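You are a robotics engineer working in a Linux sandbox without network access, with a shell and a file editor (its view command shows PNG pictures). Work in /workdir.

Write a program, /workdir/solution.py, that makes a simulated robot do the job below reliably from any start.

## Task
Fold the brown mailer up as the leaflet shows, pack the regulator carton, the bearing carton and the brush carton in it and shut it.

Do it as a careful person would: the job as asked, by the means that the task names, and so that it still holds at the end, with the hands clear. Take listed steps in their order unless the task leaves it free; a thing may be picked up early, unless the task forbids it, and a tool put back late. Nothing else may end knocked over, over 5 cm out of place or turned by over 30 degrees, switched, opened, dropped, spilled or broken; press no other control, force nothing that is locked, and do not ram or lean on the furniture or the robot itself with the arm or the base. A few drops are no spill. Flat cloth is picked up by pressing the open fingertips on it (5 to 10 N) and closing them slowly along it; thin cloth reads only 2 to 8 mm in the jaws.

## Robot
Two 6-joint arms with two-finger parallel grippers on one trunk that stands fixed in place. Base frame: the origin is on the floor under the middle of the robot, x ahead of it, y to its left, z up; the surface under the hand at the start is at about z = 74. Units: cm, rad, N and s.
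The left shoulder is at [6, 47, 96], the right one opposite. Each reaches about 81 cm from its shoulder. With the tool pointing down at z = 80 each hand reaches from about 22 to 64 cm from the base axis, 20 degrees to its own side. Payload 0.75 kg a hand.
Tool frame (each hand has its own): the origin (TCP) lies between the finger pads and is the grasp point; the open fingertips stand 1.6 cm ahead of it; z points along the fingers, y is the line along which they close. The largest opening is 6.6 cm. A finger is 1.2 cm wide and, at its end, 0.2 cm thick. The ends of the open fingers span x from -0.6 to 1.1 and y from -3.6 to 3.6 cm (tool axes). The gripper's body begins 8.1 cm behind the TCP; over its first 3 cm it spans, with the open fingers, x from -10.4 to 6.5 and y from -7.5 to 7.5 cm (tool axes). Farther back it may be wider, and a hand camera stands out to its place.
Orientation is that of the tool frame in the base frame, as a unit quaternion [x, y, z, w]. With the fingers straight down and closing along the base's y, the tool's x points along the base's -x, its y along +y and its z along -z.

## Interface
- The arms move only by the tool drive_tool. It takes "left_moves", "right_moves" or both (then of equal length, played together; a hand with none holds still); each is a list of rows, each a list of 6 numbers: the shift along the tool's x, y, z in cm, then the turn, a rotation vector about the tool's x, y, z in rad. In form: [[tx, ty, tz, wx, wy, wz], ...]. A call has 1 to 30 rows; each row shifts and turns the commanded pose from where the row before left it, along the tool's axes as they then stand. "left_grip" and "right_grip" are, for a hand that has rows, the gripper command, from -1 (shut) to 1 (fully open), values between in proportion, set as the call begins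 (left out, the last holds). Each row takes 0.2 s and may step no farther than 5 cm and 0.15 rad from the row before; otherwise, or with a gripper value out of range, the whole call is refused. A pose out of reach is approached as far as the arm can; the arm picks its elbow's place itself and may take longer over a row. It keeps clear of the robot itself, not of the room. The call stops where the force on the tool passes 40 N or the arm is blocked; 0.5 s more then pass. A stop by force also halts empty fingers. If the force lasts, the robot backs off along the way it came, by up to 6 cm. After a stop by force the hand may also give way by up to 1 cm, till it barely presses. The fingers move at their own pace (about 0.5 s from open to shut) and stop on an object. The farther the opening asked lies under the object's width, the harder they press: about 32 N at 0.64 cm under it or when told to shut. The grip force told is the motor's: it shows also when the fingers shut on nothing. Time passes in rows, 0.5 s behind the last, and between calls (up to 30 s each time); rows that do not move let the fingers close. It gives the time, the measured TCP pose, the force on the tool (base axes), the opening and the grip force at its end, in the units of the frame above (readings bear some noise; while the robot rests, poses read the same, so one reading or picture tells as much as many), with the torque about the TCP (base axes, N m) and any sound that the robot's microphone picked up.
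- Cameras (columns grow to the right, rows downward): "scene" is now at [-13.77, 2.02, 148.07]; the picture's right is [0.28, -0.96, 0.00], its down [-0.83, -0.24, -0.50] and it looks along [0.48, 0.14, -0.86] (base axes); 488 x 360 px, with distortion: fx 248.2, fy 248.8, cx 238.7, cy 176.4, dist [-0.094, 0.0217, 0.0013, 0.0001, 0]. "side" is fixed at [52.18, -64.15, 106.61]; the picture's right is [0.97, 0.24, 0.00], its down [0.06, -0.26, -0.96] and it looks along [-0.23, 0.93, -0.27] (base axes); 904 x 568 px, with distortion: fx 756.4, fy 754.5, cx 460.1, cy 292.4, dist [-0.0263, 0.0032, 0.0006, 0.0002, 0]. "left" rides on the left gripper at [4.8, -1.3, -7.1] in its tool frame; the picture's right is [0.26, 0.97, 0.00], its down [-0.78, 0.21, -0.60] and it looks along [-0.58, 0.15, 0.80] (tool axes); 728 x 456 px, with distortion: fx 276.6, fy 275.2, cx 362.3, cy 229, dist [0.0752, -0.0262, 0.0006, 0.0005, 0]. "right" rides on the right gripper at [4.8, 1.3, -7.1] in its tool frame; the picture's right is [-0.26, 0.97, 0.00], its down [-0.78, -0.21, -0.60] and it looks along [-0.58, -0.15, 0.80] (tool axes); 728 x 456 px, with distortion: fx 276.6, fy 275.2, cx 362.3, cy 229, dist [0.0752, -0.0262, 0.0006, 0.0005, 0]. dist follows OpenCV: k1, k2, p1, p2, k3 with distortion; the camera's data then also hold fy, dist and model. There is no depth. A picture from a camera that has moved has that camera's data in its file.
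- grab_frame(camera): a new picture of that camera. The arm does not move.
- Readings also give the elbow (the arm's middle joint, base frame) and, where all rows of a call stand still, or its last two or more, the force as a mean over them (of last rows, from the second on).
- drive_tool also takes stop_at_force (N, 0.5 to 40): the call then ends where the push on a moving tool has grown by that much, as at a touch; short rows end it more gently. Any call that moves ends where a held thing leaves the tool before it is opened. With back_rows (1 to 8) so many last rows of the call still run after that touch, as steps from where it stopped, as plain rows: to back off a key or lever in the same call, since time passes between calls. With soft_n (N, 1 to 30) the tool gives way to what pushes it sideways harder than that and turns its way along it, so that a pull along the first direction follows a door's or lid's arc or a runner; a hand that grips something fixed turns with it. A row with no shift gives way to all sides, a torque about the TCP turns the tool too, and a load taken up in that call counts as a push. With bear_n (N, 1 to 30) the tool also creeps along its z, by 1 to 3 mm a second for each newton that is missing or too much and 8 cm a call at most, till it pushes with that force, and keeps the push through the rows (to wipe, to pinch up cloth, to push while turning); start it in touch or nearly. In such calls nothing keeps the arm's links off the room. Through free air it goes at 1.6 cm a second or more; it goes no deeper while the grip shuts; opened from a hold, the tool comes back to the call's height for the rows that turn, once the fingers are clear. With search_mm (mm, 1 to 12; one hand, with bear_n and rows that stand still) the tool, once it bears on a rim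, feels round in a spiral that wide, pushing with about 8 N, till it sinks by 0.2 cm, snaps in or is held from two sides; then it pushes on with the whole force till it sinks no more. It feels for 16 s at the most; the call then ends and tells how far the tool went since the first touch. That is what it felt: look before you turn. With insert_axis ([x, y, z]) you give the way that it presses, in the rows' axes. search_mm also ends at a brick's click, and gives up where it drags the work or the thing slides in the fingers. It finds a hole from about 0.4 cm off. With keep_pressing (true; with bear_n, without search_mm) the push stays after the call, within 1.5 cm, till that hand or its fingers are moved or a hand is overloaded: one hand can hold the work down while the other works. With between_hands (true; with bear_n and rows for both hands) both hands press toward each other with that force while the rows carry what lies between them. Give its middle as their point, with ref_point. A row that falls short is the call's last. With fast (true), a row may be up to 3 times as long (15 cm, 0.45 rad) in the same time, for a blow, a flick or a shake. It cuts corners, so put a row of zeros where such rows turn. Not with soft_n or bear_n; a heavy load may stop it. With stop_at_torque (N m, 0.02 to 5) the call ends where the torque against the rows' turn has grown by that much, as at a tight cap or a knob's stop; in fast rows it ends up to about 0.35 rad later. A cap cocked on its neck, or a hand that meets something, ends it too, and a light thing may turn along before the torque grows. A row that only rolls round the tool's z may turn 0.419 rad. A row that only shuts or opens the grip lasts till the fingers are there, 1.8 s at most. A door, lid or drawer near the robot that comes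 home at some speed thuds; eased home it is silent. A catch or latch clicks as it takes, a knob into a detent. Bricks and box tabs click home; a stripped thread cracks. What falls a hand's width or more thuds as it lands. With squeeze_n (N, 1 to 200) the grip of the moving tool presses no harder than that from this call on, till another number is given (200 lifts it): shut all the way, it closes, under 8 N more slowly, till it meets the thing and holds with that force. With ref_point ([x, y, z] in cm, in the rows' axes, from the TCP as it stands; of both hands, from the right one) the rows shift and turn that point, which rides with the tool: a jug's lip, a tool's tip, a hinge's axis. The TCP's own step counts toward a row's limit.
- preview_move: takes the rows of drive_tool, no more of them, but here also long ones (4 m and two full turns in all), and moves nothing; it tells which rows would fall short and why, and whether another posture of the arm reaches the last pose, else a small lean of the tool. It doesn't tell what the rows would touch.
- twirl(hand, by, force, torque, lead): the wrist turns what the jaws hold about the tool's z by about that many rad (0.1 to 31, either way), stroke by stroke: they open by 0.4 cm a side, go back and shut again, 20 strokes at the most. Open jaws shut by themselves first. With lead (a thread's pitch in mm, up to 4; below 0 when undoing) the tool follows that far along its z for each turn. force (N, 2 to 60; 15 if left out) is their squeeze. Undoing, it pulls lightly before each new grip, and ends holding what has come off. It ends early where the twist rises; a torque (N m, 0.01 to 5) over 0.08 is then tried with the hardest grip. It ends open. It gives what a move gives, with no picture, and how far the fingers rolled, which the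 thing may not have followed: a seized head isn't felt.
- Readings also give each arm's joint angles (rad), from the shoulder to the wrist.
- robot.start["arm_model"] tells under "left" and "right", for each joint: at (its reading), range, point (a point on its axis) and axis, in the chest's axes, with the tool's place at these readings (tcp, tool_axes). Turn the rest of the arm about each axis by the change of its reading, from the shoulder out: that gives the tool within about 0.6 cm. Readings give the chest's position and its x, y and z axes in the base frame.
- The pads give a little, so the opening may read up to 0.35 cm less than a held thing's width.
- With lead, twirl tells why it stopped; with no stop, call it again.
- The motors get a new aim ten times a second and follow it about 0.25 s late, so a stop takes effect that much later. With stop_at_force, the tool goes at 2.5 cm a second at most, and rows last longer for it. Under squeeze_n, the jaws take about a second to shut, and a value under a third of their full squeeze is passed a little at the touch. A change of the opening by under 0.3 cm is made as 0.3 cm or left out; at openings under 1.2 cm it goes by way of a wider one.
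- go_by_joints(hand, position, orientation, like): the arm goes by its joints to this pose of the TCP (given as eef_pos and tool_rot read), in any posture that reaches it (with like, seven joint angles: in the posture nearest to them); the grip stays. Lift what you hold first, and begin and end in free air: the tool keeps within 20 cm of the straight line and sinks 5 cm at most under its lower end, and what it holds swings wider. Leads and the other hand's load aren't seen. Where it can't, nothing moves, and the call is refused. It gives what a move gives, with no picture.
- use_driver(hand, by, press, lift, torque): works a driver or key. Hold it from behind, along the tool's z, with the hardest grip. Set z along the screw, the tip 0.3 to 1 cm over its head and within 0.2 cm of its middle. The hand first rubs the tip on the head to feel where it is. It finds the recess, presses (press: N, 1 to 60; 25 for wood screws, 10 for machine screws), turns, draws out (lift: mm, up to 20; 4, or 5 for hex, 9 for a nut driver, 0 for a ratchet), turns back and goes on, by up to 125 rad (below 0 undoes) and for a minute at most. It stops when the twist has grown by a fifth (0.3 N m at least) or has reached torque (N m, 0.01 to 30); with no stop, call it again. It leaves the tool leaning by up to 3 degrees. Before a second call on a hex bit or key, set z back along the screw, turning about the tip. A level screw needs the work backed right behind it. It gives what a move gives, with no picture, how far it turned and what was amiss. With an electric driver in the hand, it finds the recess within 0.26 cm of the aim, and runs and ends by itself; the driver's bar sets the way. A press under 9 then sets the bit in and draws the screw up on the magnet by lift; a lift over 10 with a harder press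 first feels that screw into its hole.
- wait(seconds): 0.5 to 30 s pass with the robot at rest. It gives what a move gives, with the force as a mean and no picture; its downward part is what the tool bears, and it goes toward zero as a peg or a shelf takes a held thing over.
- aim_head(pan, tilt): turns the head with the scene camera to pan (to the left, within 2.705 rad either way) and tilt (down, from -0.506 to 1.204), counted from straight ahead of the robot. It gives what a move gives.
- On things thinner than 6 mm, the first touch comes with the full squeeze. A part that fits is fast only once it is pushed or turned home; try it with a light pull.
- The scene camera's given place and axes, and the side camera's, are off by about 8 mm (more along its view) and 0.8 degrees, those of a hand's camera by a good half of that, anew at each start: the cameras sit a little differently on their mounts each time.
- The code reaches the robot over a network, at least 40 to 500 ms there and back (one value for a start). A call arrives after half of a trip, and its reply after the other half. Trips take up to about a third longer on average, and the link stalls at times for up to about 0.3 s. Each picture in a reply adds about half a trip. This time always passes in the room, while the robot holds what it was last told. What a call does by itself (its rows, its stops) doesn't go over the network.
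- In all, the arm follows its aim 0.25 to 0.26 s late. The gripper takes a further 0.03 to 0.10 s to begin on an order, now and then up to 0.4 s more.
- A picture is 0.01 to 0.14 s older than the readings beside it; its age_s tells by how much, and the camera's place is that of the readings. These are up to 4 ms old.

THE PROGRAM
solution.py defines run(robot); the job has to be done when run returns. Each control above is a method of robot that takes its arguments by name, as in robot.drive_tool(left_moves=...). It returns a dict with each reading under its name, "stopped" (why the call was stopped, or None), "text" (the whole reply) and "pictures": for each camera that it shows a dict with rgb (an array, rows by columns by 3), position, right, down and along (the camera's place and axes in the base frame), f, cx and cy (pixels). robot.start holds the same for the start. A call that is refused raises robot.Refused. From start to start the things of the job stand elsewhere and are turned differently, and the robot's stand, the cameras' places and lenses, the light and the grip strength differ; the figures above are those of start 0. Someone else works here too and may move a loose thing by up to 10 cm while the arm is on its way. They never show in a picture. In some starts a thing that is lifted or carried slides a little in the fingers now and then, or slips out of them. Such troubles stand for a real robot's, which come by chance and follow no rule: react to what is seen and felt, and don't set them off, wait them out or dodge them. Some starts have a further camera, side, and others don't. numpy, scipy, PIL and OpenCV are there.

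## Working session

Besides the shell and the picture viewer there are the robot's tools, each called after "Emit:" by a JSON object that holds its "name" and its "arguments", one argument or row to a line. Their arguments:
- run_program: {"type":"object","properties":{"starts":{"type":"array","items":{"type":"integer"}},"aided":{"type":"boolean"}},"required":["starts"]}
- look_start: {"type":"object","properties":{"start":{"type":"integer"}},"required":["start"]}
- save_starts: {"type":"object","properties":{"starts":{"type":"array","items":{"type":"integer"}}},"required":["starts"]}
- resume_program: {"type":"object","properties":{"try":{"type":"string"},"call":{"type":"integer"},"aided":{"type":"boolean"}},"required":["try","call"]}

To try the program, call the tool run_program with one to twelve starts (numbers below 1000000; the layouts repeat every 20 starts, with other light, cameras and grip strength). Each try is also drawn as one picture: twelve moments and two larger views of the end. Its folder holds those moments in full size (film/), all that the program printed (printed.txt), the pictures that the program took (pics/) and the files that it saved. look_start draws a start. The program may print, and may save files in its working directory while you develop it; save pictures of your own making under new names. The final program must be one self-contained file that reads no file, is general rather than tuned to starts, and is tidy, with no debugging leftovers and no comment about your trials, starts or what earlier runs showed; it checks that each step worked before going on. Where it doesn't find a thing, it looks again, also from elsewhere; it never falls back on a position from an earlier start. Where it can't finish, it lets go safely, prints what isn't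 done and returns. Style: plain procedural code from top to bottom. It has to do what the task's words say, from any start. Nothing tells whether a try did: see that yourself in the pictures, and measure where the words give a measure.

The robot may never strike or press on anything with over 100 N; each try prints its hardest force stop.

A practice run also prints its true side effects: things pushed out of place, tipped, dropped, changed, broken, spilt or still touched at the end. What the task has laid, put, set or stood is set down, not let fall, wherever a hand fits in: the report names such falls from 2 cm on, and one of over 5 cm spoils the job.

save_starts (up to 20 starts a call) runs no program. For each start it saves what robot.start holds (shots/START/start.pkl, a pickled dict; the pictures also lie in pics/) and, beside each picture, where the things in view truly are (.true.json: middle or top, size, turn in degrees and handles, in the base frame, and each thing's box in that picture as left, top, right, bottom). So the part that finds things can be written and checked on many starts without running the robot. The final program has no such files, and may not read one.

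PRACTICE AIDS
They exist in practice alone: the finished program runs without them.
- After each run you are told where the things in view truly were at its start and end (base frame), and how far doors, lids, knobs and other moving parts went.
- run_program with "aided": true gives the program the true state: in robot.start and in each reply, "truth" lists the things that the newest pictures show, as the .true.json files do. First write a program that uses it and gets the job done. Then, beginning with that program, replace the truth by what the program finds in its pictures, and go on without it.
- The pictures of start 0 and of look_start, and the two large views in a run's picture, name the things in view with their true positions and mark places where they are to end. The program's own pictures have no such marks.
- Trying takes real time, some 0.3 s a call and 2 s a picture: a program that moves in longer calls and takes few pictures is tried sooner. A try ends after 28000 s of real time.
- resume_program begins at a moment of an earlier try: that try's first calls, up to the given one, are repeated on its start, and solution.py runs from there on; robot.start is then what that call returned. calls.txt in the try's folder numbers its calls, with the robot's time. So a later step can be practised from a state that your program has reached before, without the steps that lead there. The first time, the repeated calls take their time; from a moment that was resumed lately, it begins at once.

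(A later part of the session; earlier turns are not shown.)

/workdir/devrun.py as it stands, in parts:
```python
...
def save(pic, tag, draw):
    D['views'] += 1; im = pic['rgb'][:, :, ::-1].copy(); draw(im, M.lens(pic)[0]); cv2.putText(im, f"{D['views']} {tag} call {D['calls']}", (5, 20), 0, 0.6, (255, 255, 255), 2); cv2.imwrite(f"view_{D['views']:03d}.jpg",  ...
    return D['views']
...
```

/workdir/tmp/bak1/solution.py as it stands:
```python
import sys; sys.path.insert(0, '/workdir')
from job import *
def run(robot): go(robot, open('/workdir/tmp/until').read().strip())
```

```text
truly, parts that move: brown mailer right front ear turns from 90 (shut) to 0 (open) degrees: -0 at the start, -19.1 to 159.2 on the way, 89.5 at the end; brown mailer front wall turns from 90 (shut) to 0 (open) degrees: -0 at the start, -0 to 146.3 on the way, 89.4 at the end; brown mailer right outer wall turns from 90 (shut) to 0 (open) degrees: -0 at the start, -1.5 to 90.3 on the way, 89.7 at the end; brown mailer right wall top turns from 90 (shut) to 0 (open) degrees: 0 at the start, -3.1 to 89.2 on the way, 80.3 at the end; brown mailer right inner wall turns from 90 (shut) to 0 (open) degrees: 0 at the start, 0 to 110.2 on the way, 99 at the end; brown mailer left back ear turns from 90 (shut) to 0 (open) degrees: 0 at the start, -57.1 to 169.8 on the way, 89.5 at the end; brown mailer back wall turns from 90 (shut) to 0 (open) degrees: -0 at the start, -0.1 to 157.7 on the way, 90.7 at the end; brown mailer left lid wing turns from 90 (shut) to 0 (open) degrees: 0 at the start, -16 to 170.4 on the way, 89.2 at the end
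The mailer is folded, packed and shut.

start 300: the program ran to its end; ended at 1151 s after 509 calls; force stops 0; side effects: none; picture: runs/093_start300/film.png
truly, at the start (base frame, cm): brown mailer middle [28.9, 13.6, 74.1], turned -48.0 degrees; regulator carton middle [49.3, -6.3, 75.0], turned 87.0 degrees; brown mailer inside top [29.2, 13.8, 74.3], turned -48.0 degrees; bearing carton middle [58.9, 16.7, 74.8], turned 136.0 degrees; brush carton middle [57.7, 5.0, 74.8], turned -144.0 degrees; mailer leaflet middle [61.8, 38.0, 87.3], turned -51.0 degrees; brown mailer tuck flap middle [48.7, 31.4, 74.1], turned to -0.0 degrees (shut 90.0, open 0.0); brown mailer right front ear middle [29.6, -0.6, 74.1], turned to -0.0 degrees (shut 90.0, open 0.0); brown mailer left lid wing middle [35.5, 33.3, 74.1], turned to 0.0 degrees (shut 90.0, open 0.0); brown mailer right inner wall middle [42.2, -1.1, 74.1], turned to 0.0 degrees (shut 90.0, open 0.0); brown mailer right wall top middle [39.7, 1.6, 74.1], turned to 0.0 degrees (shut 90.0, open 0.0); brown mailer lid middle [42.4, 25.6, 74.1], turned to -0.0 degrees (shut 90.0, open 0.0); brown mailer right outer wall middle [37.2, 4.4, 74.1], turned to -0.0 degrees (shut 90.0, open 0.0); brown mailer left back ear middle [28.2, 27.8, 74.1], turned to 0.0 degrees (shut 90.0, open 0.0); brown mailer back wall middle [35.7, 19.7, 74.1], turned to -0.0 degrees (shut 90.0, open 0.0); brown mailer front wall middle [22.2, 7.5, 74.1], turned to 0.0 degrees (shut 90.0, open 0.0)
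truly, at the end (base frame, cm): brown mailer middle [34.4, 0.9, 74.1], turned -88.0 degrees; regulator carton middle [34.3, 3.7, 75.3], turned 2.0 degrees; brown mailer inside top [34.8, 0.9, 74.3], turned -88.0 degrees; bearing carton middle [32.9, 4.9, 77.1], turned -1.0 degrees; brush carton middle [33.5, -2.4, 75.1], turned 1.0 degrees; brown mailer right wall top middle [34.7, -7.6, 81.1], turned to 79.7 degrees (shut 90.0, open 0.0); brown mailer left wall top middle [34.2, 9.4, 81.1], turned to 80.2 degrees (shut 90.0, open 0.0); brown mailer right front ear middle [31.5, -7.7, 77.5], turned to 89.5 degrees (shut 90.0, open 0.0); brown mailer right outer wall middle [34.7, -7.9, 77.6], turned to 89.7 degrees (shut 90.0, open 0.0); brown mailer left outer wall middle [34.2, 9.8, 77.6], turned to 89.7 degrees (shut 90.0, open 0.0); brown mailer left front ear middle [31.0, 9.3, 77.5], turned to 89.5 degrees (shut 90.0, open 0.0); brown mailer right inner wall middle [34.7, -7.2, 77.8], turned to 99.6 degrees (shut 90.0, open 0.0); brown mailer right lid wing middle [34.8, -6.7, 78.3], turned to 90.5 degrees (shut 90.0, open 0.0); brown mailer left lid wing middle [34.4, 8.7, 78.3], turned to 89.2 degrees (shut 90.0, open 0.0); brown mailer left inner wall middle [34.2, 9.1, 77.8], turned to 99.1 degrees (shut 90.0, open 0.0); brown mailer left back ear middle [37.2, 9.5, 77.4], turned to 89.5 degrees (shut 90.0, open 0.0)
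truly, parts that move: brown mailer tuck flap turns from 90 (shut) to 0 (open) degrees: -0 at the start, -13.9 to 119.1 on the way, 88.1 at the end; brown mailer right front ear turns from 90 (shut) to 0 (open) degrees: -0 at the start, -21.9 to 152.2 on the way, 89.5 at the end; brown mailer left lid wing turns from 90 (shut) to 0 (open) degrees: 0 at the start, -15.5 to 169.5 on the way, 89.2 at the end; brown mailer right inner wall turns from 90 (shut) to 0 (open) degrees: 0 at the start, 0 to 110.7 on the way, 99.6 at the end; brown mailer right wall top turns from 90 (shut) to 0 (open) degrees: 0 at the start, -3.2 to 89.3 on the way, 79.7 at the end; brown mailer lid turns from 90 (shut) to 0 (open) degrees: -0 at the start, -1.5 to 91.5 on the way, 91.5 at the end; brown mailer right outer wall turns from 90 (shut) to 0 (open) degrees: -0 at the start, -1.8 to 90.3 on the way, 89.7 at the end; brown mailer left back ear turns from 90 (shut) to 0 (open) degrees: 0 at the start, -53.1 to 169.1 on the way, 89.5 at the end
The mailer is folded, packed and shut.

start 308: the program ran to its end; ended at 1162 s after 571 calls; force stops 0; side effects: none; picture: runs/093_start308/film.png
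truly, at the start (base frame, cm): brown mailer middle [30.1, 12.0, 74.1], turned -27.0 degrees; regulator carton middle [43.0, -17.7, 75.0], turned 162.0 degrees; brown mailer inside top [30.3, 12.4, 74.3], turned -27.0 degrees; bearing carton middle [53.6, 15.2, 74.8], turned -130.0 degrees; brush carton middle [62.2, 5.5, 74.8], turned -119.0 degrees; brown mailer lid middle [38.3, 28.1, 74.1], turned to -0.0 degrees (shut 90.0, open 0.0); brown mailer tuck flap middle [42.2, 35.7, 74.1], turned to -0.0 degrees (shut 90.0, open 0.0); brown mailer right lid wing middle [47.4, 23.4, 74.1], turned to 0.0 degrees (shut 90.0, open 0.0); brown mailer back wall middle [34.2, 20.2, 74.1], turned to -0.0 degrees (shut 90.0, open 0.0); brown mailer right back ear middle [44.0, 15.0, 74.1], turned to 0.0 degrees (shut 90.0, open 0.0); brown mailer left lid wing middle [29.1, 32.7, 74.1], turned to 0.0 degrees (shut 90.0, open 0.0); mailer leaflet middle [69.5, 30.0, 87.3], turned -51.0 degrees; brown mailer left back ear middle [24.3, 25.0, 74.1], turned to 0.0 degrees (shut 90.0, open 0.0); brown mailer right outer wall middle [41.0, 6.4, 74.1], turned to -0.0 degrees (shut 90.0, open 0.0); brown mailer right wall top middle [44.4, 4.7, 74.1], turned to 0.0 degrees (shut 90.0, open 0.0); brown mailer right front ear middle [35.8, -1.0, 74.1], turned to -0.0 degrees (shut 90.0, open 0.0)
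truly, at the end (base frame, cm): brown mailer middle [34.3, 1.2, 74.1], turned -88.0 degrees; regulator carton middle [34.4, 3.8, 75.3], turned 5.0 degrees; brown mailer inside top [34.7, 1.3, 74.3], turned -88.0 degrees; bearing carton middle [33.4, 4.8, 77.1], turned 2.0 degrees; brush carton middle [33.8, -2.5, 75.1], turned -178.0 degrees; brown mailer left wall top middle [34.0, 9.8, 81.1], turned to 80.1 degrees (shut 90.0, open 0.0); brown mailer right wall top middle [34.6, -7.3, 81.1], turned to 79.3 degrees (shut 90.0, open 0.0); brown mailer right front ear middle [31.4, -7.4, 77.5], turned to 89.5 degrees (shut 90.0, open 0.0); brown mailer left outer wall middle [34.0, 10.1, 77.6], turned to 89.7 degrees (shut 90.0, open 0.0); brown mailer right outer wall middle [34.6, -7.6, 77.6], turned to 89.7 degrees (shut 90.0, open 0.0); brown mailer left front ear middle [30.9, 9.6, 77.5], turned to 89.5 degrees (shut 90.0, open 0.0); brown mailer right inner wall middle [34.6, -6.9, 77.8], turned to 100.0 degrees (shut 90.0, open 0.0); brown mailer left lid wing middle [34.2, 9.0, 78.3], turned to 89.2 degrees (shut 90.0, open 0.0); brown mailer left inner wall middle [34.0, 9.4, 77.8], turned to 99.2 degrees (shut 90.0, open 0.0); brown mailer right lid wing middle [34.7, -6.5, 78.3], turned to 89.5 degrees (shut 90.0, open 0.0); brown mailer left back ear middle [37.1, 9.9, 77.4], turned to 89.5 degrees (shut 90.0, open 0.0)
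truly, parts that move: brown mailer lid turns from 90 (shut) to 0 (open) degrees: -0 at the start, -1 to 91.5 on the way, 91.5 at the end; brown mailer tuck flap turns from 90 (shut) to 0 (open) degrees: -0 at the start, -14.6 to 119.9 on the way, 88.1 at the end; brown mailer right lid wing turns from 90 (shut) to 0 (open) degrees: 0 at the start, -0.8 to 172 on the way, 89.5 at the end; brown mailer back wall turns from 90 (shut) to 0 (open) degrees: -0 at the start, -0.1 to 160.3 on the way, 90.1 at the end; brown mailer right back ear turns from 90 (shut) to 0 (open) degrees: 0 at the start, -66.1 to 157.8 on the way, 89.5 at the end; brown mailer left lid wing turns from 90 (shut) to 0 (open) degrees: 0 at the start, -17.7 to 172 on the way, 89.2 at the end; brown mailer left back ear turns from 90 (shut) to 0 (open) degrees: 0 at the start, -66.1 to 172 on the way, 89.5 at the end; brown mailer right outer wall turns from 90 (shut) to 0 (open) degrees: -0 at the start, -0.1 to 90.4 on the way, 89.7 at the end
The mailer is folded, packed and shut.

start 314: the program ran to its end; ended at 1082 s after 524 calls; force stops 0; side effects: none; picture: runs/093_start314/film.png
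truly, at the start (base frame, cm): brown mailer middle [29.9, 6.6, 74.1], turned -29.0 degrees; regulator carton middle [43.9, -19.8, 75.0], turned 152.0 degrees; brown mailer inside top [30.1, 7.0, 74.3], turned -29.0 degrees; bearing carton middle [59.4, 9.5, 74.8], turned 98.0 degrees; brush carton middle [61.0, -8.4, 74.8], turned -44.0 degrees; brown mailer right front ear middle [35.1, -6.6, 74.1], turned to -0.0 degrees (shut 90.0, open 0.0); brown mailer back wall middle [34.4, 14.6, 74.1], turned to -0.0 degrees (shut 90.0, open 0.0); brown mailer left back ear middle [24.7, 19.8, 74.1], turned to 0.0 degrees (shut 90.0, open 0.0); brown mailer front wall middle [25.5, -1.3, 74.1], turned to 0.0 degrees (shut 90.0, open 0.0); brown mailer lid middle [38.8, 22.3, 74.1], turned to -0.0 degrees (shut 90.0, open 0.0); brown mailer right outer wall middle [40.6, 0.6, 74.1], turned to -0.0 degrees (shut 90.0, open 0.0); brown mailer right back ear middle [43.9, 9.0, 74.1], turned to 0.0 degrees (shut 90.0, open 0.0); brown mailer right wall top middle [43.9, -1.3, 74.1], turned to 0.0 degrees (shut 90.0, open 0.0); brown mailer left outer wall middle [19.2, 12.7, 74.1], turned to -0.0 degrees (shut 90.0, open 0.0); brown mailer left lid wing middle [29.9, 27.4, 74.1], turned to 0.0 degrees (shut 90.0, open 0.0); brown mailer right inner wall middle [47.2, -3.1, 74.1], turned to 0.0 degrees (shut 90.0, open 0.0)
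truly, at the end (base frame, cm): brown mailer middle [34.5, 1.7, 74.1], turned -88.0 degrees; regulator carton middle [34.4, 4.4, 75.3], turned 3.0 degrees; brown mailer inside top [34.9, 1.7, 74.3], turned -88.0 degrees; bearing carton middle [33.6, 5.0, 77.1], turned -86.0 degrees; brush carton middle [33.4, -2.1, 75.1], turned 3.0 degrees; brown mailer left wall top middle [34.2, 10.2, 81.1], turned to 80.7 degrees (shut 90.0, open 0.0); brown mailer right wall top middle [34.9, -6.9, 81.1], turned to 79.7 degrees (shut 90.0, open 0.0); brown mailer left outer wall middle [34.2, 10.5, 77.6], turned to 89.7 degrees (shut 90.0, open 0.0); brown mailer right front ear middle [31.7, -7.0, 77.5], turned to 89.5 degrees (shut 90.0, open 0.0); brown mailer left front ear middle [31.0, 10.0, 77.5], turned to 89.5 degrees (shut 90.0, open 0.0); brown mailer right outer wall middle [34.9, -7.2, 77.6], turned to 89.7 degrees (shut 90.0, open 0.0); brown mailer left inner wall middle [34.2, 9.8, 77.8], turned to 98.6 degrees (shut 90.0, open 0.0); brown mailer left lid wing middle [34.4, 9.3, 78.3], turned to 91.9 degrees (shut 90.0, open 0.0); brown mailer right inner wall middle [34.9, -6.5, 77.8], turned to 99.6 degrees (shut 90.0, open 0.0); brown mailer right lid wing middle [35.0, -6.1, 78.3], turned to 89.3 degrees (shut 90.0, open 0.0); brown mailer left back ear middle [37.3, 10.3, 77.4], turned to 89.5 degrees (shut 90.0, open 0.0)
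truly, parts that move: brown mailer right front ear turns from 90 (shut) to 0 (open) degrees: -0 at the start, -20.1 to 153.6 on the way, 89.5 at the end; brown mailer back wall turns from 90 (shut) to 0 (open) degrees: -0 at the start, -0.1 to 160.4 on the way, 90 at the end; brown mailer left back ear turns from 90 (shut) to 0 (open) degrees: 0 at the start, -65.9 to 168.4 on the way, 89.5 at the end; brown mailer front wall turns from 90 (shut) to 0 (open) degrees: 0 at the start, 0 to 146.7 on the way, 89.4 at the end; brown mailer lid turns from 90 (shut) to 0 (open) degrees: -0 at the start, -1.1 to 91.5 on the way, 91.5 at the end; brown mailer right outer wall turns from 90 (shut) to 0 (open) degrees: -0 at the start, -1 to 90.4 on the way, 89.7 at the end; brown mailer right back ear turns from 90 (shut) to 0 (open) degrees: 0 at the start, -65.9 to 157.3 on the way, 89.5 at the end; brown mailer right wall top turns from 90 (shut) to 0 (open) degrees: 0 at the start, -3.2 to 90.5 on the way, 79.7 at the end
The mailer is folded, packed and shut.

start 301: the program ran to its end; ended at 1327 s after 533 calls; force stops 0; side effects: none; picture: runs/093_start301/film.png
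truly, at the start (base frame, cm): brown mailer middle [26.4, 20.6, 74.1], turned -35.0 degrees; regulator carton middle [51.1, 1.4, 75.0], turned -86.0 degrees; brown mailer inside top [26.6, 21.0, 74.3], turned -35.0 degrees; bearing carton middle [33.4, -9.2, 74.8], turned -171.0 degrees; brush carton middle [57.8, 17.3, 74.8], turned -51.0 degrees; mailer leaflet middle [64.6, 38.0, 87.3], turned -47.0 degrees; brown mailer tuck flap middle [41.7, 42.4, 74.1], turned to -0.0 degrees (shut 90.0, open 0.0); brown mailer lid middle [36.8, 35.4, 74.1], turned to -0.0 degrees (shut 90.0, open 0.0); brown mailer right lid wing middle [45.2, 29.5, 74.1], turned to 0.0 degrees (shut 90.0, open 0.0); brown mailer right front ear middle [30.3, 7.0, 74.1], turned to -0.0 degrees (shut 90.0, open 0.0); brown mailer right inner wall middle [42.6, 9.3, 74.1], turned to 0.0 degrees (shut 90.0, open 0.0); brown mailer right wall top middle [39.6, 11.4, 74.1], turned to 0.0 degrees (shut 90.0, open 0.0); brown mailer back wall middle [31.7, 28.1, 74.1], turned to -0.0 degrees (shut 90.0, open 0.0); brown mailer right back ear middle [40.6, 21.6, 74.1], turned to 0.0 degrees (shut 90.0, open 0.0); brown mailer right outer wall middle [36.5, 13.6, 74.1], turned to -0.0 degrees (shut 90.0, open 0.0); brown mailer left lid wing middle [28.4, 41.3, 74.1], turned to 0.0 degrees (shut 90.0, open 0.0)
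truly, at the end (base frame, cm): brown mailer middle [34.9, 2.0, 74.1], turned -87.0 degrees; regulator carton middle [34.4, 4.8, 75.3], turned 3.0 degrees; brown mailer inside top [35.3, 2.0, 74.3], turned -87.0 degrees; bearing carton middle [33.3, 5.4, 77.1], turned 3.0 degrees; brush carton middle [34.0, -1.5, 75.1], turned 3.0 degrees; brown mailer left wall top middle [34.5, 10.5, 81.1], turned to 80.3 degrees (shut 90.0, open 0.0); brown mailer right wall top middle [35.3, -6.5, 81.1], turned to 79.7 degrees (shut 90.0, open 0.0); brown mailer right front ear middle [32.2, -6.6, 77.5], turned to 89.5 degrees (shut 90.0, open 0.0); brown mailer left outer wall middle [34.5, 10.9, 77.6], turned to 89.7 degrees (shut 90.0, open 0.0); brown mailer right outer wall middle [35.4, -6.8, 77.6], turned to 89.7 degrees (shut 90.0, open 0.0); brown mailer left front ear middle [31.3, 10.4, 77.5], turned to 89.5 degrees (shut 90.0, open 0.0); brown mailer left inner wall middle [34.5, 10.2, 77.8], turned to 99.0 degrees (shut 90.0, open 0.0); brown mailer left lid wing middle [34.7, 9.7, 78.3], turned to 90.4 degrees (shut 90.0, open 0.0); brown mailer right inner wall middle [35.3, -6.1, 77.8], turned to 99.6 degrees (shut 90.0, open 0.0); brown mailer right lid wing middle [35.5, -5.5, 78.3], turned to 92.3 degrees (shut 90.0, open 0.0); brown mailer left back ear middle [37.6, 10.7, 77.4], turned to 89.5 degrees (shut 90.0, open 0.0)
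truly, parts that move: brown mailer tuck flap turns from 90 (shut) to 0 (open) degrees: -0 at the start, -15.1 to 118.4 on the way, 88.1 at the end; brown mailer lid turns from 90 (shut) to 0 (open) degrees: -0 at the start, -1.2 to 91.5 on the way, 91.5 at the end; brown mailer right lid wing turns from 90 (shut) to 0 (open) degrees: 0 at the start, 0 to 171.3 on the way, 92.3 at the end; brown mailer right front ear turns from 90 (shut) to 0 (open) degrees: -0 at the start, -19.6 to 157 on the way, 89.5 at the end; brown mailer right inner wall turns from 90 (shut) to 0 (open) degrees: 0 at the start, 0 to 110.8 on the way, 99.6 at the end; brown mailer right wall top turns from 90 (shut) to 0 (open) degrees: 0 at the start, -3 to 89.9 on the way, 79.7 at the end; brown mailer back wall turns from 90 (shut) to 0 (open) degrees: -0 at the start, -0.1 to 157.5 on the way, 90.3 at the end; brown mailer right back ear turns from 90 (shut) to 0 (open) degrees: 0 at the start, -57 to 154.7 on the way, 89.5 at the end
The mailer is folded, packed and shut.

start 303: the program ran to its end; ended at 1055 s after 493 calls; force stops 0; side effects: none; picture: runs/093_start303/film.png
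truly, at the start (base frame, cm): brown mailer middle [32.4, 7.3, 74.1], turned -48.0 degrees; regulator carton middle [37.9, -12.2, 75.0], turned 140.0 degrees; brown mailer inside top [32.7, 7.6, 74.3], turned -48.0 degrees; bearing carton middle [55.8, -2.7, 74.8], turned -137.0 degrees; brush carton middle [64.7, 9.8, 74.8], turned -62.0 degrees; brown mailer right front ear middle [33.0, -6.8, 74.1], turned to -0.0 degrees (shut 90.0, open 0.0); brown mailer right wall top middle [43.1, -4.7, 74.1], turned to 0.0 degrees (shut 90.0, open 0.0); brown mailer right outer wall middle [40.6, -1.8, 74.1], turned to -0.0 degrees (shut 90.0, open 0.0); brown mailer right inner wall middle [45.6, -7.4, 74.1], turned to 0.0 degrees (shut 90.0, open 0.0); brown mailer front wall middle [25.6, 1.3, 74.1], turned to 0.0 degrees (shut 90.0, open 0.0); brown mailer left back ear middle [31.7, 21.5, 74.1], turned to 0.0 degrees (shut 90.0, open 0.0); brown mailer left lid wing middle [39.0, 27.0, 74.1], turned to 0.0 degrees (shut 90.0, open 0.0); brown mailer back wall middle [39.2, 13.4, 74.1], turned to -0.0 degrees (shut 90.0, open 0.0); brown mailer lid middle [45.8, 19.4, 74.1], turned to -0.0 degrees (shut 90.0, open 0.0); brown mailer right back ear middle [46.4, 5.1, 74.1], turned to 0.0 degrees (shut 90.0, open 0.0); brown mailer left outer wall middle [24.2, 16.5, 74.1], turned to -0.0 degrees (shut 90.0, open 0.0)
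truly, at the end (base frame, cm): brown mailer middle [33.0, 1.7, 74.1], turned -90.0 degrees; regulator carton middle [33.0, 4.2, 75.3], turned 0.0 degrees; brown mailer inside top [33.4, 1.7, 74.3], turned -90.0 degrees; bearing carton middle [32.4, 5.1, 77.1], turned 0.0 degrees; brush carton middle [31.5, -1.8, 75.1], turned -2.0 degrees; brown mailer left wall top middle [33.0, 10.2, 81.1], turned to 80.0 degrees (shut 90.0, open 0.0); brown mailer right wall top middle [32.9, -6.9, 81.1], turned to 80.0 degrees (shut 90.0, open 0.0); brown mailer left outer wall middle [33.0, 10.5, 77.6], turned to 89.7 degrees (shut 90.0, open 0.0); brown mailer left front ear middle [29.8, 10.2, 77.5], turned to 89.5 degrees (shut 90.0, open 0.0); brown mailer left inner wall middle [33.0, 9.8, 77.8], turned to 99.3 degrees (shut 90.0, open 0.0); brown mailer left lid wing middle [33.2, 9.3, 78.3], turned to 91.2 degrees (shut 90.0, open 0.0); brown mailer right outer wall middle [32.9, -7.2, 77.6], turned to 89.7 degrees (shut 90.0, open 0.0); brown mailer right front ear middle [29.8, -6.8, 77.5], turned to 89.5 degrees (shut 90.0, open 0.0); brown mailer right inner wall middle [32.9, -6.5, 77.8], turned to 99.4 degrees (shut 90.0, open 0.0); brown mailer right lid wing middle [33.1, -6.0, 78.3], turned to 90.0 degrees (shut 90.0, open 0.0); brown mailer left back ear middle [36.1, 10.2, 77.4], turned to 89.5 degrees (shut 90.0, open 0.0)
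truly, parts that move: brown mailer right front ear turns from 90 (shut) to 0 (open) degrees: -0 at the start, -22.6 to 153 on the way, 89.5 at the end; brown mailer right wall top turns from 90 (shut) to 0 (open) degrees: 0 at the start, -3.2 to 90.5 on the way, 80 at the end; brown mailer right outer wall turns from 90 (shut) to 0 (open) degrees: -0 at the start, -1.4 to 90.3 on the way, 89.7 at the end; brown mailer right inner wall turns from 90 (shut) to 0 (open) degrees: 0 at the start, 0 to 111.2 on the way, 99.4 at the end; brown mailer front wall turns from 90 (shut) to 0 (open) degrees: 0 at the start, 0 to 147.7 on the way, 89.4 at the end; brown mailer left back ear turns from 90 (shut) to 0 (open) degrees: 0 at the start, -65.9 to 171.5 on the way, 89.5 at the end; brown mailer left lid wing turns from 90 (shut) to 0 (open) degrees: 0 at the start, -18.9 to 170.2 on the way, 91.2 at the end; brown mailer back wall turns from 90 (shut) to 0 (open) degrees: -0 at the start, -0.1 to 160.4 on the way, 90.2 at the end
The mailer is folded, packed and shut.

start 306: the program ran to its end; ended at 1209 s after 525 calls; force stops 0; side effects: none; picture: runs/093_start306/film.png
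truly, at the start (base frame, cm): brown mailer middle [28.7, 21.4, 74.1], turned -6.0 degrees; regulator carton middle [42.4, -8.0, 75.0], turned -32.0 degrees; brown mailer inside top [28.7, 21.8, 74.3], turned -6.0 degrees; bearing carton middle [47.5, -0.1, 74.8], turned 67.0 degrees; brush carton middle [53.7, 6.3, 74.8], turned -97.0 degrees; brown mailer right back ear middle [40.6, 29.2, 74.1], turned to 0.0 degrees (shut 90.0, open 0.0); brown mailer right outer wall middle [40.9, 20.2, 74.1], turned to -0.0 degrees (shut 90.0, open 0.0); brown mailer right wall top middle [44.7, 19.8, 74.1], turned to 0.0 degrees (shut 90.0, open 0.0); brown mailer right inner wall middle [48.4, 19.4, 74.1], turned to 0.0 degrees (shut 90.0, open 0.0); brown mailer right lid wing middle [40.7, 38.3, 74.1], turned to 0.0 degrees (shut 90.0, open 0.0); brown mailer back wall middle [29.6, 30.5, 74.1], turned to -0.0 degrees (shut 90.0, open 0.0); brown mailer right front ear middle [38.7, 11.4, 74.1], turned to -0.0 degrees (shut 90.0, open 0.0); brown mailer lid middle [30.5, 39.4, 74.1], turned to -0.0 degrees (shut 90.0, open 0.0); mailer leaflet middle [64.5, 40.6, 87.3], turned -53.0 degrees; brown mailer front wall middle [27.8, 12.4, 74.1], turned to 0.0 degrees (shut 90.0, open 0.0); brown mailer left back ear middle [18.7, 31.5, 74.1], turned to 0.0 degrees (shut 90.0, open 0.0)
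truly, at the end (base frame, cm): brown mailer middle [35.5, 1.4, 74.1], turned -89.0 degrees; regulator carton middle [36.0, 4.1, 75.3], turned 4.0 degrees; brown mailer inside top [35.9, 1.4, 74.3], turned -89.0 degrees; bearing carton middle [35.0, 4.8, 77.1], turned -178.0 degrees; brush carton middle [34.5, -2.2, 75.1], turned 1.0 degrees; brown mailer right wall top middle [35.7, -7.1, 81.1], turned to 79.9 degrees (shut 90.0, open 0.0); brown mailer left wall top middle [35.3, 10.0, 81.1], turned to 80.2 degrees (shut 90.0, open 0.0); brown mailer right outer wall middle [35.7, -7.4, 77.6], turned to 89.7 degrees (shut 90.0, open 0.0); brown mailer right front ear middle [32.5, -7.1, 77.5], turned to 89.5 degrees (shut 90.0, open 0.0); brown mailer left outer wall middle [35.3, 10.3, 77.6], turned to 89.7 degrees (shut 90.0, open 0.0); brown mailer left front ear middle [32.1, 9.9, 77.5], turned to 89.5 degrees (shut 90.0, open 0.0); brown mailer right inner wall middle [35.7, -6.7, 77.8], turned to 99.4 degrees (shut 90.0, open 0.0); brown mailer right lid wing middle [35.8, -6.2, 78.3], turned to 90.4 degrees (shut 90.0, open 0.0); brown mailer left inner wall middle [35.3, 9.6, 77.8], turned to 99.1 degrees (shut 90.0, open 0.0); brown mailer left lid wing middle [35.5, 9.2, 78.3], turned to 89.8 degrees (shut 90.0, open 0.0); brown mailer right back ear middle [38.8, -7.0, 77.4], turned to 89.5 degrees (shut 90.0, open 0.0)
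truly, parts that move: brown mailer right back ear turns from 90 (shut) to 0 (open) degrees: 0 at the start, -56.9 to 158.6 on the way, 89.5 at the end; brown mailer right outer wall turns from 90 (shut) to 0 (open) degrees: -0 at the start, -1.2 to 90.4 on the way, 89.7 at the end; brown mailer right wall top turns from 90 (shut) to 0 (open) degrees: 0 at the start, -3.3 to 94.9 on the way, 79.9 at the end; brown mailer right inner wall turns from 90 (shut) to 0 (open) degrees: 0 at the start, 0 to 111.6 on the way, 99.4 at the end; brown mailer right lid wing turns from 90 (shut) to 0 (open) degrees: 0 at the start, -1.3 to 171.6 on the way, 90.4 at the end; brown mailer back wall turns from 90 (shut) to 0 (open) degrees: -0 at the start, -0 to 157.4 on the way, 90.1 at the end; brown mailer right front ear turns from 90 (shut) to 0 (open) degrees: -0 at the start, -21.4 to 153.1 on the way, 89.5 at the end; brown mailer lid turns from 90 (shut) to 0 (open) degrees: -0 at the start, -1.9 to 91.5 on the way, 91.5 at the end
The mailer is folded, packed and shut.

start 310: the program ran to its end; ended at 1004 s after 478 calls; force stops 0; side effects: none; picture: runs/093_start310/film.png
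truly, at the start (base frame, cm): brown mailer middle [35.5, 1.3, 74.1], turned -93.0 degrees; regulator carton middle [36.8, -30.8, 75.0], turned 1.0 degrees; brown mailer inside top [35.9, 1.3, 74.3], turned -93.0 degrees; bearing carton middle [62.8, -21.8, 74.8], turned 87.0 degrees; brush carton middle [48.1, -28.0, 74.8], turned 67.0 degrees; large heat sink middle [39.2, -43.3, 75.4], turned -84.0 degrees; lead frame middle [49.9, -44.6, 74.4], turned -98.0 degrees; small heat sink middle [58.6, -44.8, 74.7], turned -80.0 degrees; brown mailer right inner wall middle [34.6, -18.4, 74.1], turned to 0.0 degrees (shut 90.0, open 0.0); brown mailer front wall middle [26.4, 1.7, 74.1], turned to -0.0 degrees (shut 90.0, open 0.0); brown mailer right wall top middle [34.8, -14.7, 74.1], turned to 0.0 degrees (shut 90.0, open 0.0); brown mailer right front ear middle [26.0, -9.3, 74.1], turned to -0.0 degrees (shut 90.0, open 0.0); brown mailer left front ear middle [27.0, 12.7, 74.1], turned to -0.0 degrees (shut 90.0, open 0.0); brown mailer right outer wall middle [34.9, -10.9, 74.1], turned to -0.0 degrees (shut 90.0, open 0.0); brown mailer left outer wall middle [36.0, 13.6, 74.1], turned to -0.0 degrees (shut 90.0, open 0.0); brown mailer right back ear middle [43.9, -10.1, 74.1], turned to 0.0 degrees (shut 90.0, open 0.0)
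truly, at the end (base frame, cm): brown mailer middle [34.1, 2.1, 74.1], turned -89.0 degrees; regulator carton middle [34.5, 4.7, 75.3], turned 1.0 degrees; brown mailer inside top [34.5, 2.1, 74.3], turned -89.0 degrees; bearing carton middle [33.0, 5.5, 77.1], turned -90.0 degrees; brush carton middle [33.5, -1.6, 75.1], turned 2.0 degrees; brown mailer left wall top middle [34.0, 10.6, 81.1], turned to 80.2 degrees (shut 90.0, open 0.0); brown mailer right wall top middle [34.3, -6.4, 81.1], turned to 79.3 degrees (shut 90.0, open 0.0); brown mailer left outer wall middle [34.0, 11.0, 77.6], turned to 89.7 degrees (shut 90.0, open 0.0); brown mailer right outer wall middle [34.3, -6.7, 77.6], turned to 89.7 degrees (shut 90.0, open 0.0); brown mailer left lid wing middle [34.2, 9.9, 78.3], turned to 89.2 degrees (shut 90.0, open 0.0); brown mailer right front ear middle [31.1, -6.4, 77.5], turned to 89.5 degrees (shut 90.0, open 0.0); brown mailer left inner wall middle [34.0, 10.3, 77.8], turned to 99.1 degrees (shut 90.0, open 0.0); brown mailer left front ear middle [30.8, 10.6, 77.5], turned to 89.5 degrees (shut 90.0, open 0.0); brown mailer right inner wall middle [34.3, -6.0, 77.8], turned to 100.0 degrees (shut 90.0, open 0.0); brown mailer right lid wing middle [34.4, -5.6, 78.3], turned to 89.2 degrees (shut 90.0, open 0.0); brown mailer left back ear middle [37.1, 10.7, 77.4], turned to 89.5 degrees (shut 90.0, open 0.0)
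truly, parts that move: brown mailer right inner wall turns from 90 (shut) to 0 (open) degrees: 0 at the start, 0 to 111.4 on the way, 100 at the end; brown mailer front wall turns from 90 (shut) to 0 (open) degrees: -0 at the start, -0 to 147.9 on the way, 89.3 at the end; brown mailer right wall top turns from 90 (shut) to 0 (open) degrees: 0 at the start, -3.1 to 88.2 on the way, 79.3 at the end; brown mailer right front ear turns from 90 (shut) to 0 (open) degrees: -0 at the start, -23.1 to 154.6 on the way, 89.5 at the end; brown mailer left front ear turns from 90 (shut) to 0 (open) degrees: -0 at the start, -23.1 to 152.3 on the way, 89.5 at the end; brown mailer right outer wall turns from 90 (shut) to 0 (open) degrees: -0 at the start, -0.1 to 90.4 on the way, 89.7 at the end; brown mailer left outer wall turns from 90 (shut) to 0 (open) degrees: -0 at the start, -0.1 to 90.3 on the way, 89.7 at the end; brown mailer right back ear turns from 90 (shut) to 0 (open) degrees: 0 at the start, -59.9 to 154.4 on the way, 89.5 at the end
The mailer is folded, packed and shut.

start 316: the program ran to its end; ended at 1075 s after 525 calls; force stops 0; side effects: none; picture: runs/093_start316/film.png
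truly, at the start (base frame, cm): brown mailer middle [28.6, 14.0, 74.1], turned -39.0 degrees; regulator carton middle [41.3, -14.3, 75.0], turned 127.0 degrees; brown mailer inside top [28.8, 14.3, 74.3], turned -39.0 degrees; bearing carton middle [55.4, 17.5, 74.8], turned 67.0 degrees; brush carton middle [59.9, -2.5, 74.8], turned 12.0 degrees; brown mailer lid middle [39.9, 28.1, 74.1], turned to -0.0 degrees (shut 90.0, open 0.0); brown mailer tuck flap middle [45.2, 34.8, 74.1], turned to -0.0 degrees (shut 90.0, open 0.0); brown mailer right front ear middle [31.5, 0.1, 74.1], turned to -0.0 degrees (shut 90.0, open 0.0); brown mailer left lid wing middle [31.8, 34.5, 74.1], turned to 0.0 degrees (shut 90.0, open 0.0); brown mailer back wall middle [34.3, 21.1, 74.1], turned to -0.0 degrees (shut 90.0, open 0.0); brown mailer right lid wing middle [47.8, 21.6, 74.1], turned to 0.0 degrees (shut 90.0, open 0.0); mailer leaflet middle [66.1, 32.8, 87.3], turned -46.0 degrees; brown mailer left back ear middle [25.6, 27.9, 74.1], turned to 0.0 degrees (shut 90.0, open 0.0); brown mailer right back ear middle [42.8, 14.1, 74.1], turned to 0.0 degrees (shut 90.0, open 0.0); brown mailer front wall middle [22.9, 6.9, 74.1], turned to 0.0 degrees (shut 90.0, open 0.0); brown mailer right outer wall middle [38.2, 6.3, 74.1], turned to -0.0 degrees (shut 90.0, open 0.0)
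truly, at the end (base frame, cm): brown mailer middle [34.2, 1.7, 74.1], turned -87.0 degrees; regulator carton middle [34.2, 4.4, 75.3], turned 4.0 degrees; brown mailer inside top [34.6, 1.7, 74.3], turned -87.0 degrees; bearing carton middle [33.1, 5.3, 77.1], turned 1.0 degrees; brush carton middle [34.4, -2.1, 75.1], turned -177.0 degrees; brown mailer right wall top middle [34.6, -6.8, 81.1], turned to 79.9 degrees (shut 90.0, open 0.0); brown mailer left wall top middle [33.8, 10.2, 81.1], turned to 80.8 degrees (shut 90.0, open 0.0); brown mailer right front ear middle [31.4, -7.0, 77.5], turned to 89.5 degrees (shut 90.0, open 0.0); brown mailer right outer wall middle [34.6, -7.1, 77.6], turned to 89.7 degrees (shut 90.0, open 0.0); brown mailer left outer wall middle [33.8, 10.5, 77.6], turned to 89.7 degrees (shut 90.0, open 0.0); brown mailer right inner wall middle [34.6, -6.4, 77.8], turned to 99.4 degrees (shut 90.0, open 0.0); brown mailer left front ear middle [30.6, 10.0, 77.5], turned to 89.5 degrees (shut 90.0, open 0.0); brown mailer right lid wing middle [34.7, -6.0, 78.3], turned to 90.9 degrees (shut 90.0, open 0.0); brown mailer left inner wall middle [33.8, 9.8, 77.8], turned to 98.5 degrees (shut 90.0, open 0.0); brown mailer left lid wing middle [34.0, 9.3, 78.3], turned to 91.4 degrees (shut 90.0, open 0.0); brown mailer left back ear middle [36.8, 10.3, 77.4], turned to 89.5 degrees (shut 90.0, open 0.0)
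truly, parts that move: brown mailer lid turns from 90 (shut) to 0 (open) degrees: -0 at the start, -1.2 to 91.5 on the way, 91.5 at the end; brown mailer tuck flap turns from 90 (shut) to 0 (open) degrees: -0 at the start, -14.6 to 119.2 on the way, 88.1 at the end; brown mailer right front ear turns from 90 (shut) to 0 (open) degrees: -0 at the start, -24.8 to 152.8 on the way, 89.5 at the end; brown mailer left lid wing turns from 90 (shut) to 0 (open) degrees: 0 at the start, -18.7 to 170.7 on the way, 91.4 at the end; brown mailer back wall turns from 90 (shut) to 0 (open) degrees: -0 at the start, -0.1 to 158 on the way, 89.7 at the end; brown mailer right lid wing turns from 90 (shut) to 0 (open) degrees: 0 at the start, 0 to 172 on the way, 90.9 at the end; brown mailer left back ear turns from 90 (shut) to 0 (open) degrees: 0 at the start, -58.4 to 170.8 on the way, 89.5 at the end; brown mailer right back ear turns from 90 (shut) to 0 (open) degrees: 0 at the start, -58.4 to 160 on the way, 89.5 at the end
The mailer is folded, packed and shut.

start 317: the program ran to its end; ended at 1232 s after 510 calls; force stops 0; side effects: none; picture: runs/093_start317/film.png
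truly, at the start (base frame, cm): brown mailer middle [27.7, 19.4, 74.1], turned -67.0 degrees; regulator carton middle [49.1, -7.1, 75.0], turned 27.0 degrees; brown mailer inside top [28.1, 19.5, 74.3], turned -67.0 degrees; bearing carton middle [65.1, 17.7, 74.8], turned -55.0 degrees; brush carton middle [50.8, 7.5, 74.8], turned -35.0 degrees; brown mailer left lid wing middle [40.4, 35.8, 74.1], turned to 0.0 degrees (shut 90.0, open 0.0); brown mailer right inner wall middle [35.4, 1.1, 74.1], turned to 0.0 degrees (shut 90.0, open 0.0); brown mailer right wall top middle [34.0, 4.5, 74.1], turned to 0.0 degrees (shut 90.0, open 0.0); brown mailer right front ear middle [23.7, 5.7, 74.1], turned to -0.0 degrees (shut 90.0, open 0.0); brown mailer lid middle [44.4, 26.3, 74.1], turned to -0.0 degrees (shut 90.0, open 0.0); brown mailer right outer wall middle [32.5, 8.0, 74.1], turned to -0.0 degrees (shut 90.0, open 0.0); brown mailer tuck flap middle [52.3, 29.6, 74.1], turned to -0.0 degrees (shut 90.0, open 0.0); brown mailer left back ear middle [31.8, 33.0, 74.1], turned to 0.0 degrees (shut 90.0, open 0.0); brown mailer back wall middle [36.2, 22.9, 74.1], turned to -0.0 degrees (shut 90.0, open 0.0); mailer leaflet middle [68.7, 39.8, 87.3], turned -42.0 degrees; brown mailer right back ear middle [40.3, 12.7, 74.1], turned to 0.0 degrees (shut 90.0, open 0.0)
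truly, at the end (base frame, cm): brown mailer middle [36.8, 1.4, 74.1], turned -89.0 degrees; regulator carton middle [37.1, 4.3, 75.3], turned 2.0 degrees; brown mailer inside top [37.2, 1.4, 74.3], turned -89.0 degrees; bearing carton middle [36.1, 5.3, 77.1], turned -177.0 degrees; brush carton middle [35.9, -1.9, 75.1], turned 2.0 degrees; brown mailer left wall top middle [36.6, 10.0, 81.1], turned to 80.2 degrees (shut 90.0, open 0.0); brown mailer right wall top middle [36.9, -7.1, 81.1], turned to 80.1 degrees (shut 90.0, open 0.0); brown mailer left outer wall middle [36.6, 10.3, 77.6], turned to 89.7 degrees (shut 90.0, open 0.0); brown mailer left front ear middle [33.5, 9.9, 77.5], turned to 89.5 degrees (shut 90.0, open 0.0); brown mailer left inner wall middle [36.6, 9.6, 77.8], turned to 99.1 degrees (shut 90.0, open 0.0); brown mailer left lid wing middle [36.8, 9.2, 78.3], turned to 89.7 degrees (shut 90.0, open 0.0); brown mailer right outer wall middle [36.9, -7.4, 77.6], turned to 89.7 degrees (shut 90.0, open 0.0); brown mailer right front ear middle [33.7, -7.1, 77.5], turned to 89.5 degrees (shut 90.0, open 0.0); brown mailer right inner wall middle [36.9, -6.7, 77.8], turned to 99.2 degrees (shut 90.0, open 0.0); brown mailer right lid wing middle [37.0, -6.2, 78.3], turned to 91.0 degrees (shut 90.0, open 0.0); brown mailer left back ear middle [39.7, 10.0, 77.4], turned to 89.5 degrees (shut 90.0, open 0.0)
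truly, parts that move: brown mailer left lid wing turns from 90 (shut) to 0 (open) degrees: 0 at the start, -13.8 to 171.2 on the way, 89.7 at the end; brown mailer right inner wall turns from 90 (shut) to 0 (open) degrees: 0 at the start, 0 to 110.8 on the way, 99.2 at the end; brown mailer right wall top turns from 90 (shut) to 0 (open) degrees: 0 at the start, -3.2 to 94.8 on the way, 80.1 at the end; brown mailer right front ear turns from 90 (shut) to 0 (open) degrees: -0 at the start, -19.8 to 159.4 on the way, 89.5 at the end; brown mailer lid turns from 90 (shut) to 0 (open) degrees: -0 at the start, -1.8 to 91.5 on the way, 91.5 at the end; brown mailer right outer wall turns from 90 (shut) to 0 (open) degrees: -0 at the start, -1.4 to 90.3 on the way, 89.7 at the end; brown mailer tuck flap turns from 90 (shut) to 0 (open) degrees: -0 at the start, -13.7 to 118.4 on the way, 88.1 at the end; brown mailer left back ear turns from 90 (shut) to 0 (open) degrees: 0 at the start, -69.5 to 171.7 on the way, 89.5 at the end
The mailer is folded, packed and shut.
```

```bash
cd /workdir && cmp solution.py runs/093_start319/solution.py && cmp solution.py mailer.py && echo "solution.py is the tested file"; python - <<'E'
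from PIL import Image, ImageDraw
import glob
ds=sorted(glob.glob('runs/093_start*'))
M=Image.new('RGB',(4*480,3*354))
for i,d in enumerate(ds):
    im=Image.open(sorted(glob.glob(d+'/film/*.png'))[-1]).convert('RGB').crop((49,0,591,400)).resize((480,354))
    ImageDraw.Draw(im).text((6,335),d[-3:],fill=(255,255,0)); M.paste(im,((i%4)*480,(i//4)*354))
M.save('tmp/a.png')
E
```

```text
solution.py is the tested file
```

View /workdir/tmp/a.png

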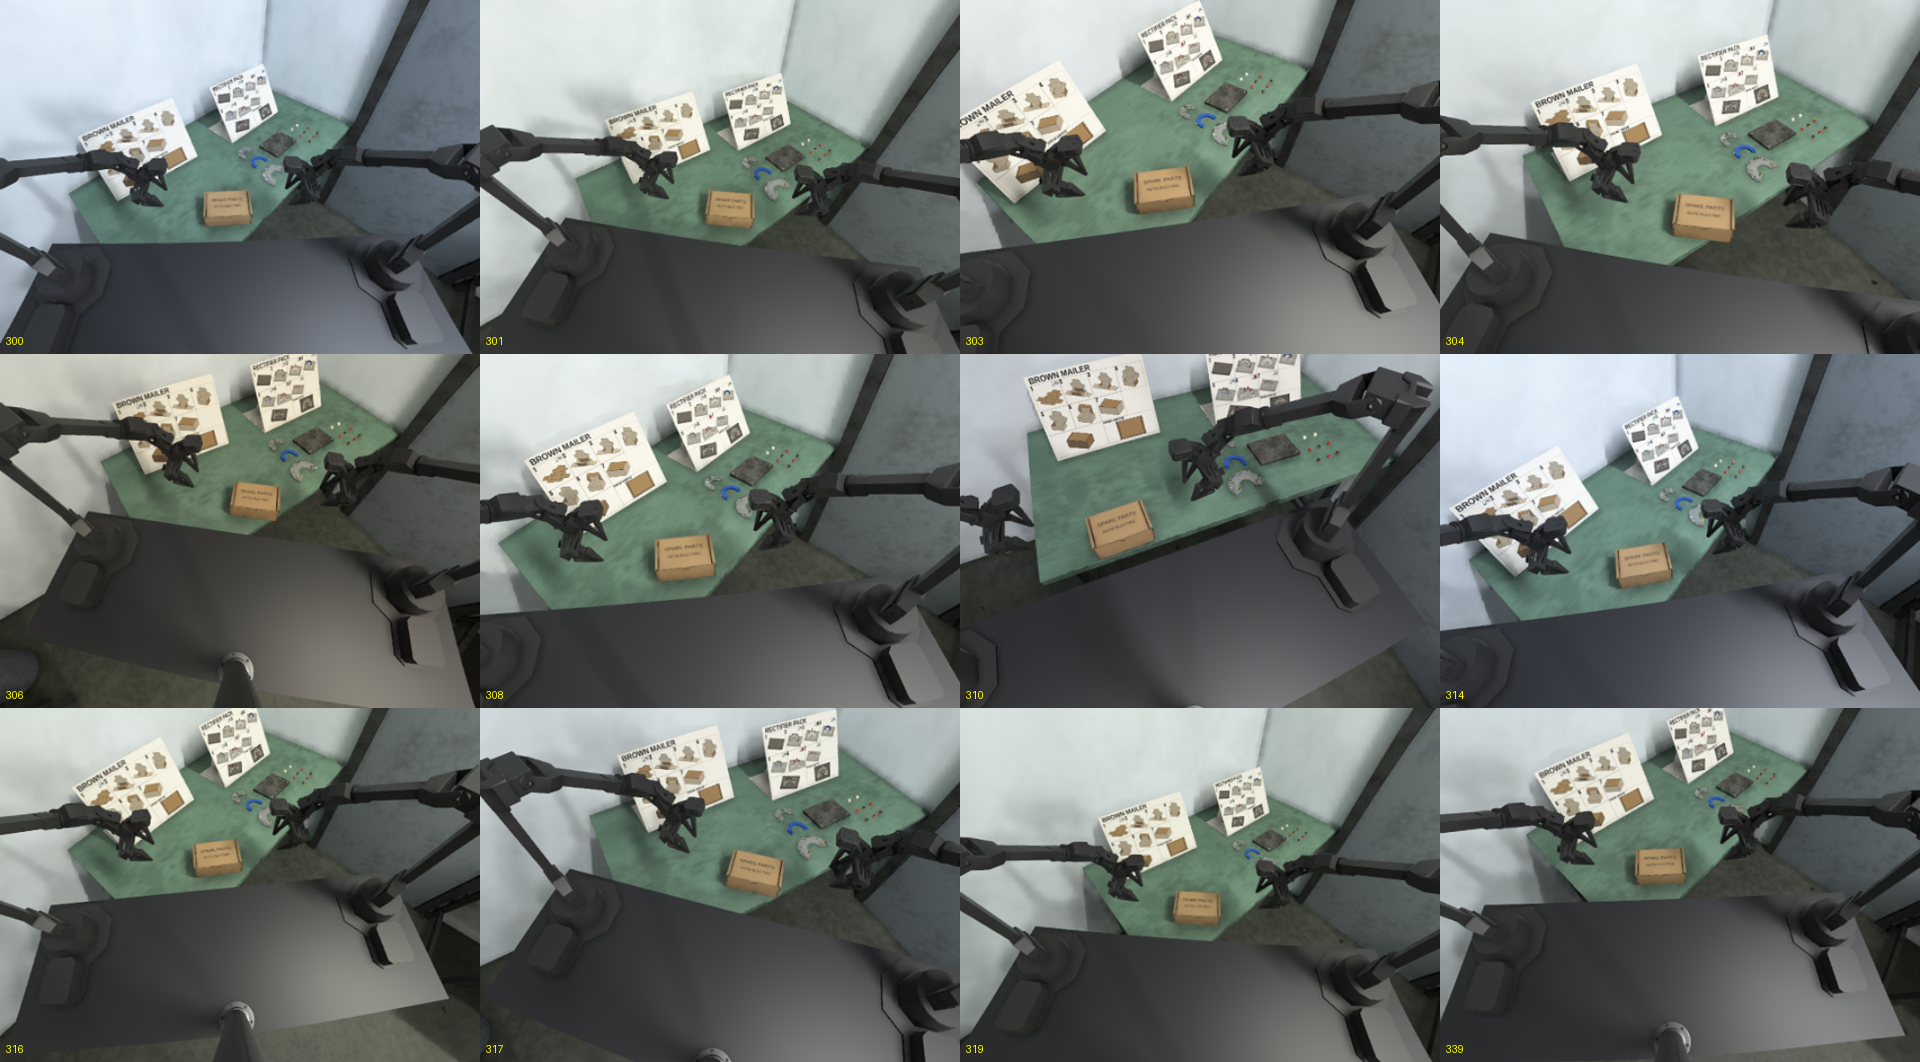

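```bash
cd /workdir; ls; cmp solution.py old/mailer_093.py && echo same; ls runs | tail -5; ls runs/093; wc -l solution.py; python3 -m py_compile solution.py && echo ok; grep -n "open(\|imwrite\|truth\|pickle\|np.save\|np.load" solution.py
```

```text
__pycache__
dev.py
devrun.py
dry.py
dry2.py
first.py
geo.py
job.py
kin.py
lg.py
mailer.py
matplotlib_free.py
mot.py
mot0.py
old
pack.py
pics
plan.py
pm.py
redry.py
runs
shots
show.py
sm.sh
solution.py
start0
steps.py
tmp
tools_mont.py
trial.py
views.py
vis.py
vis0.py
same
093_start314
093_start316
093_start317
093_start319
093_start339
2141 solution.py
okls: cannot access 'runs/093': No such file or directory
```

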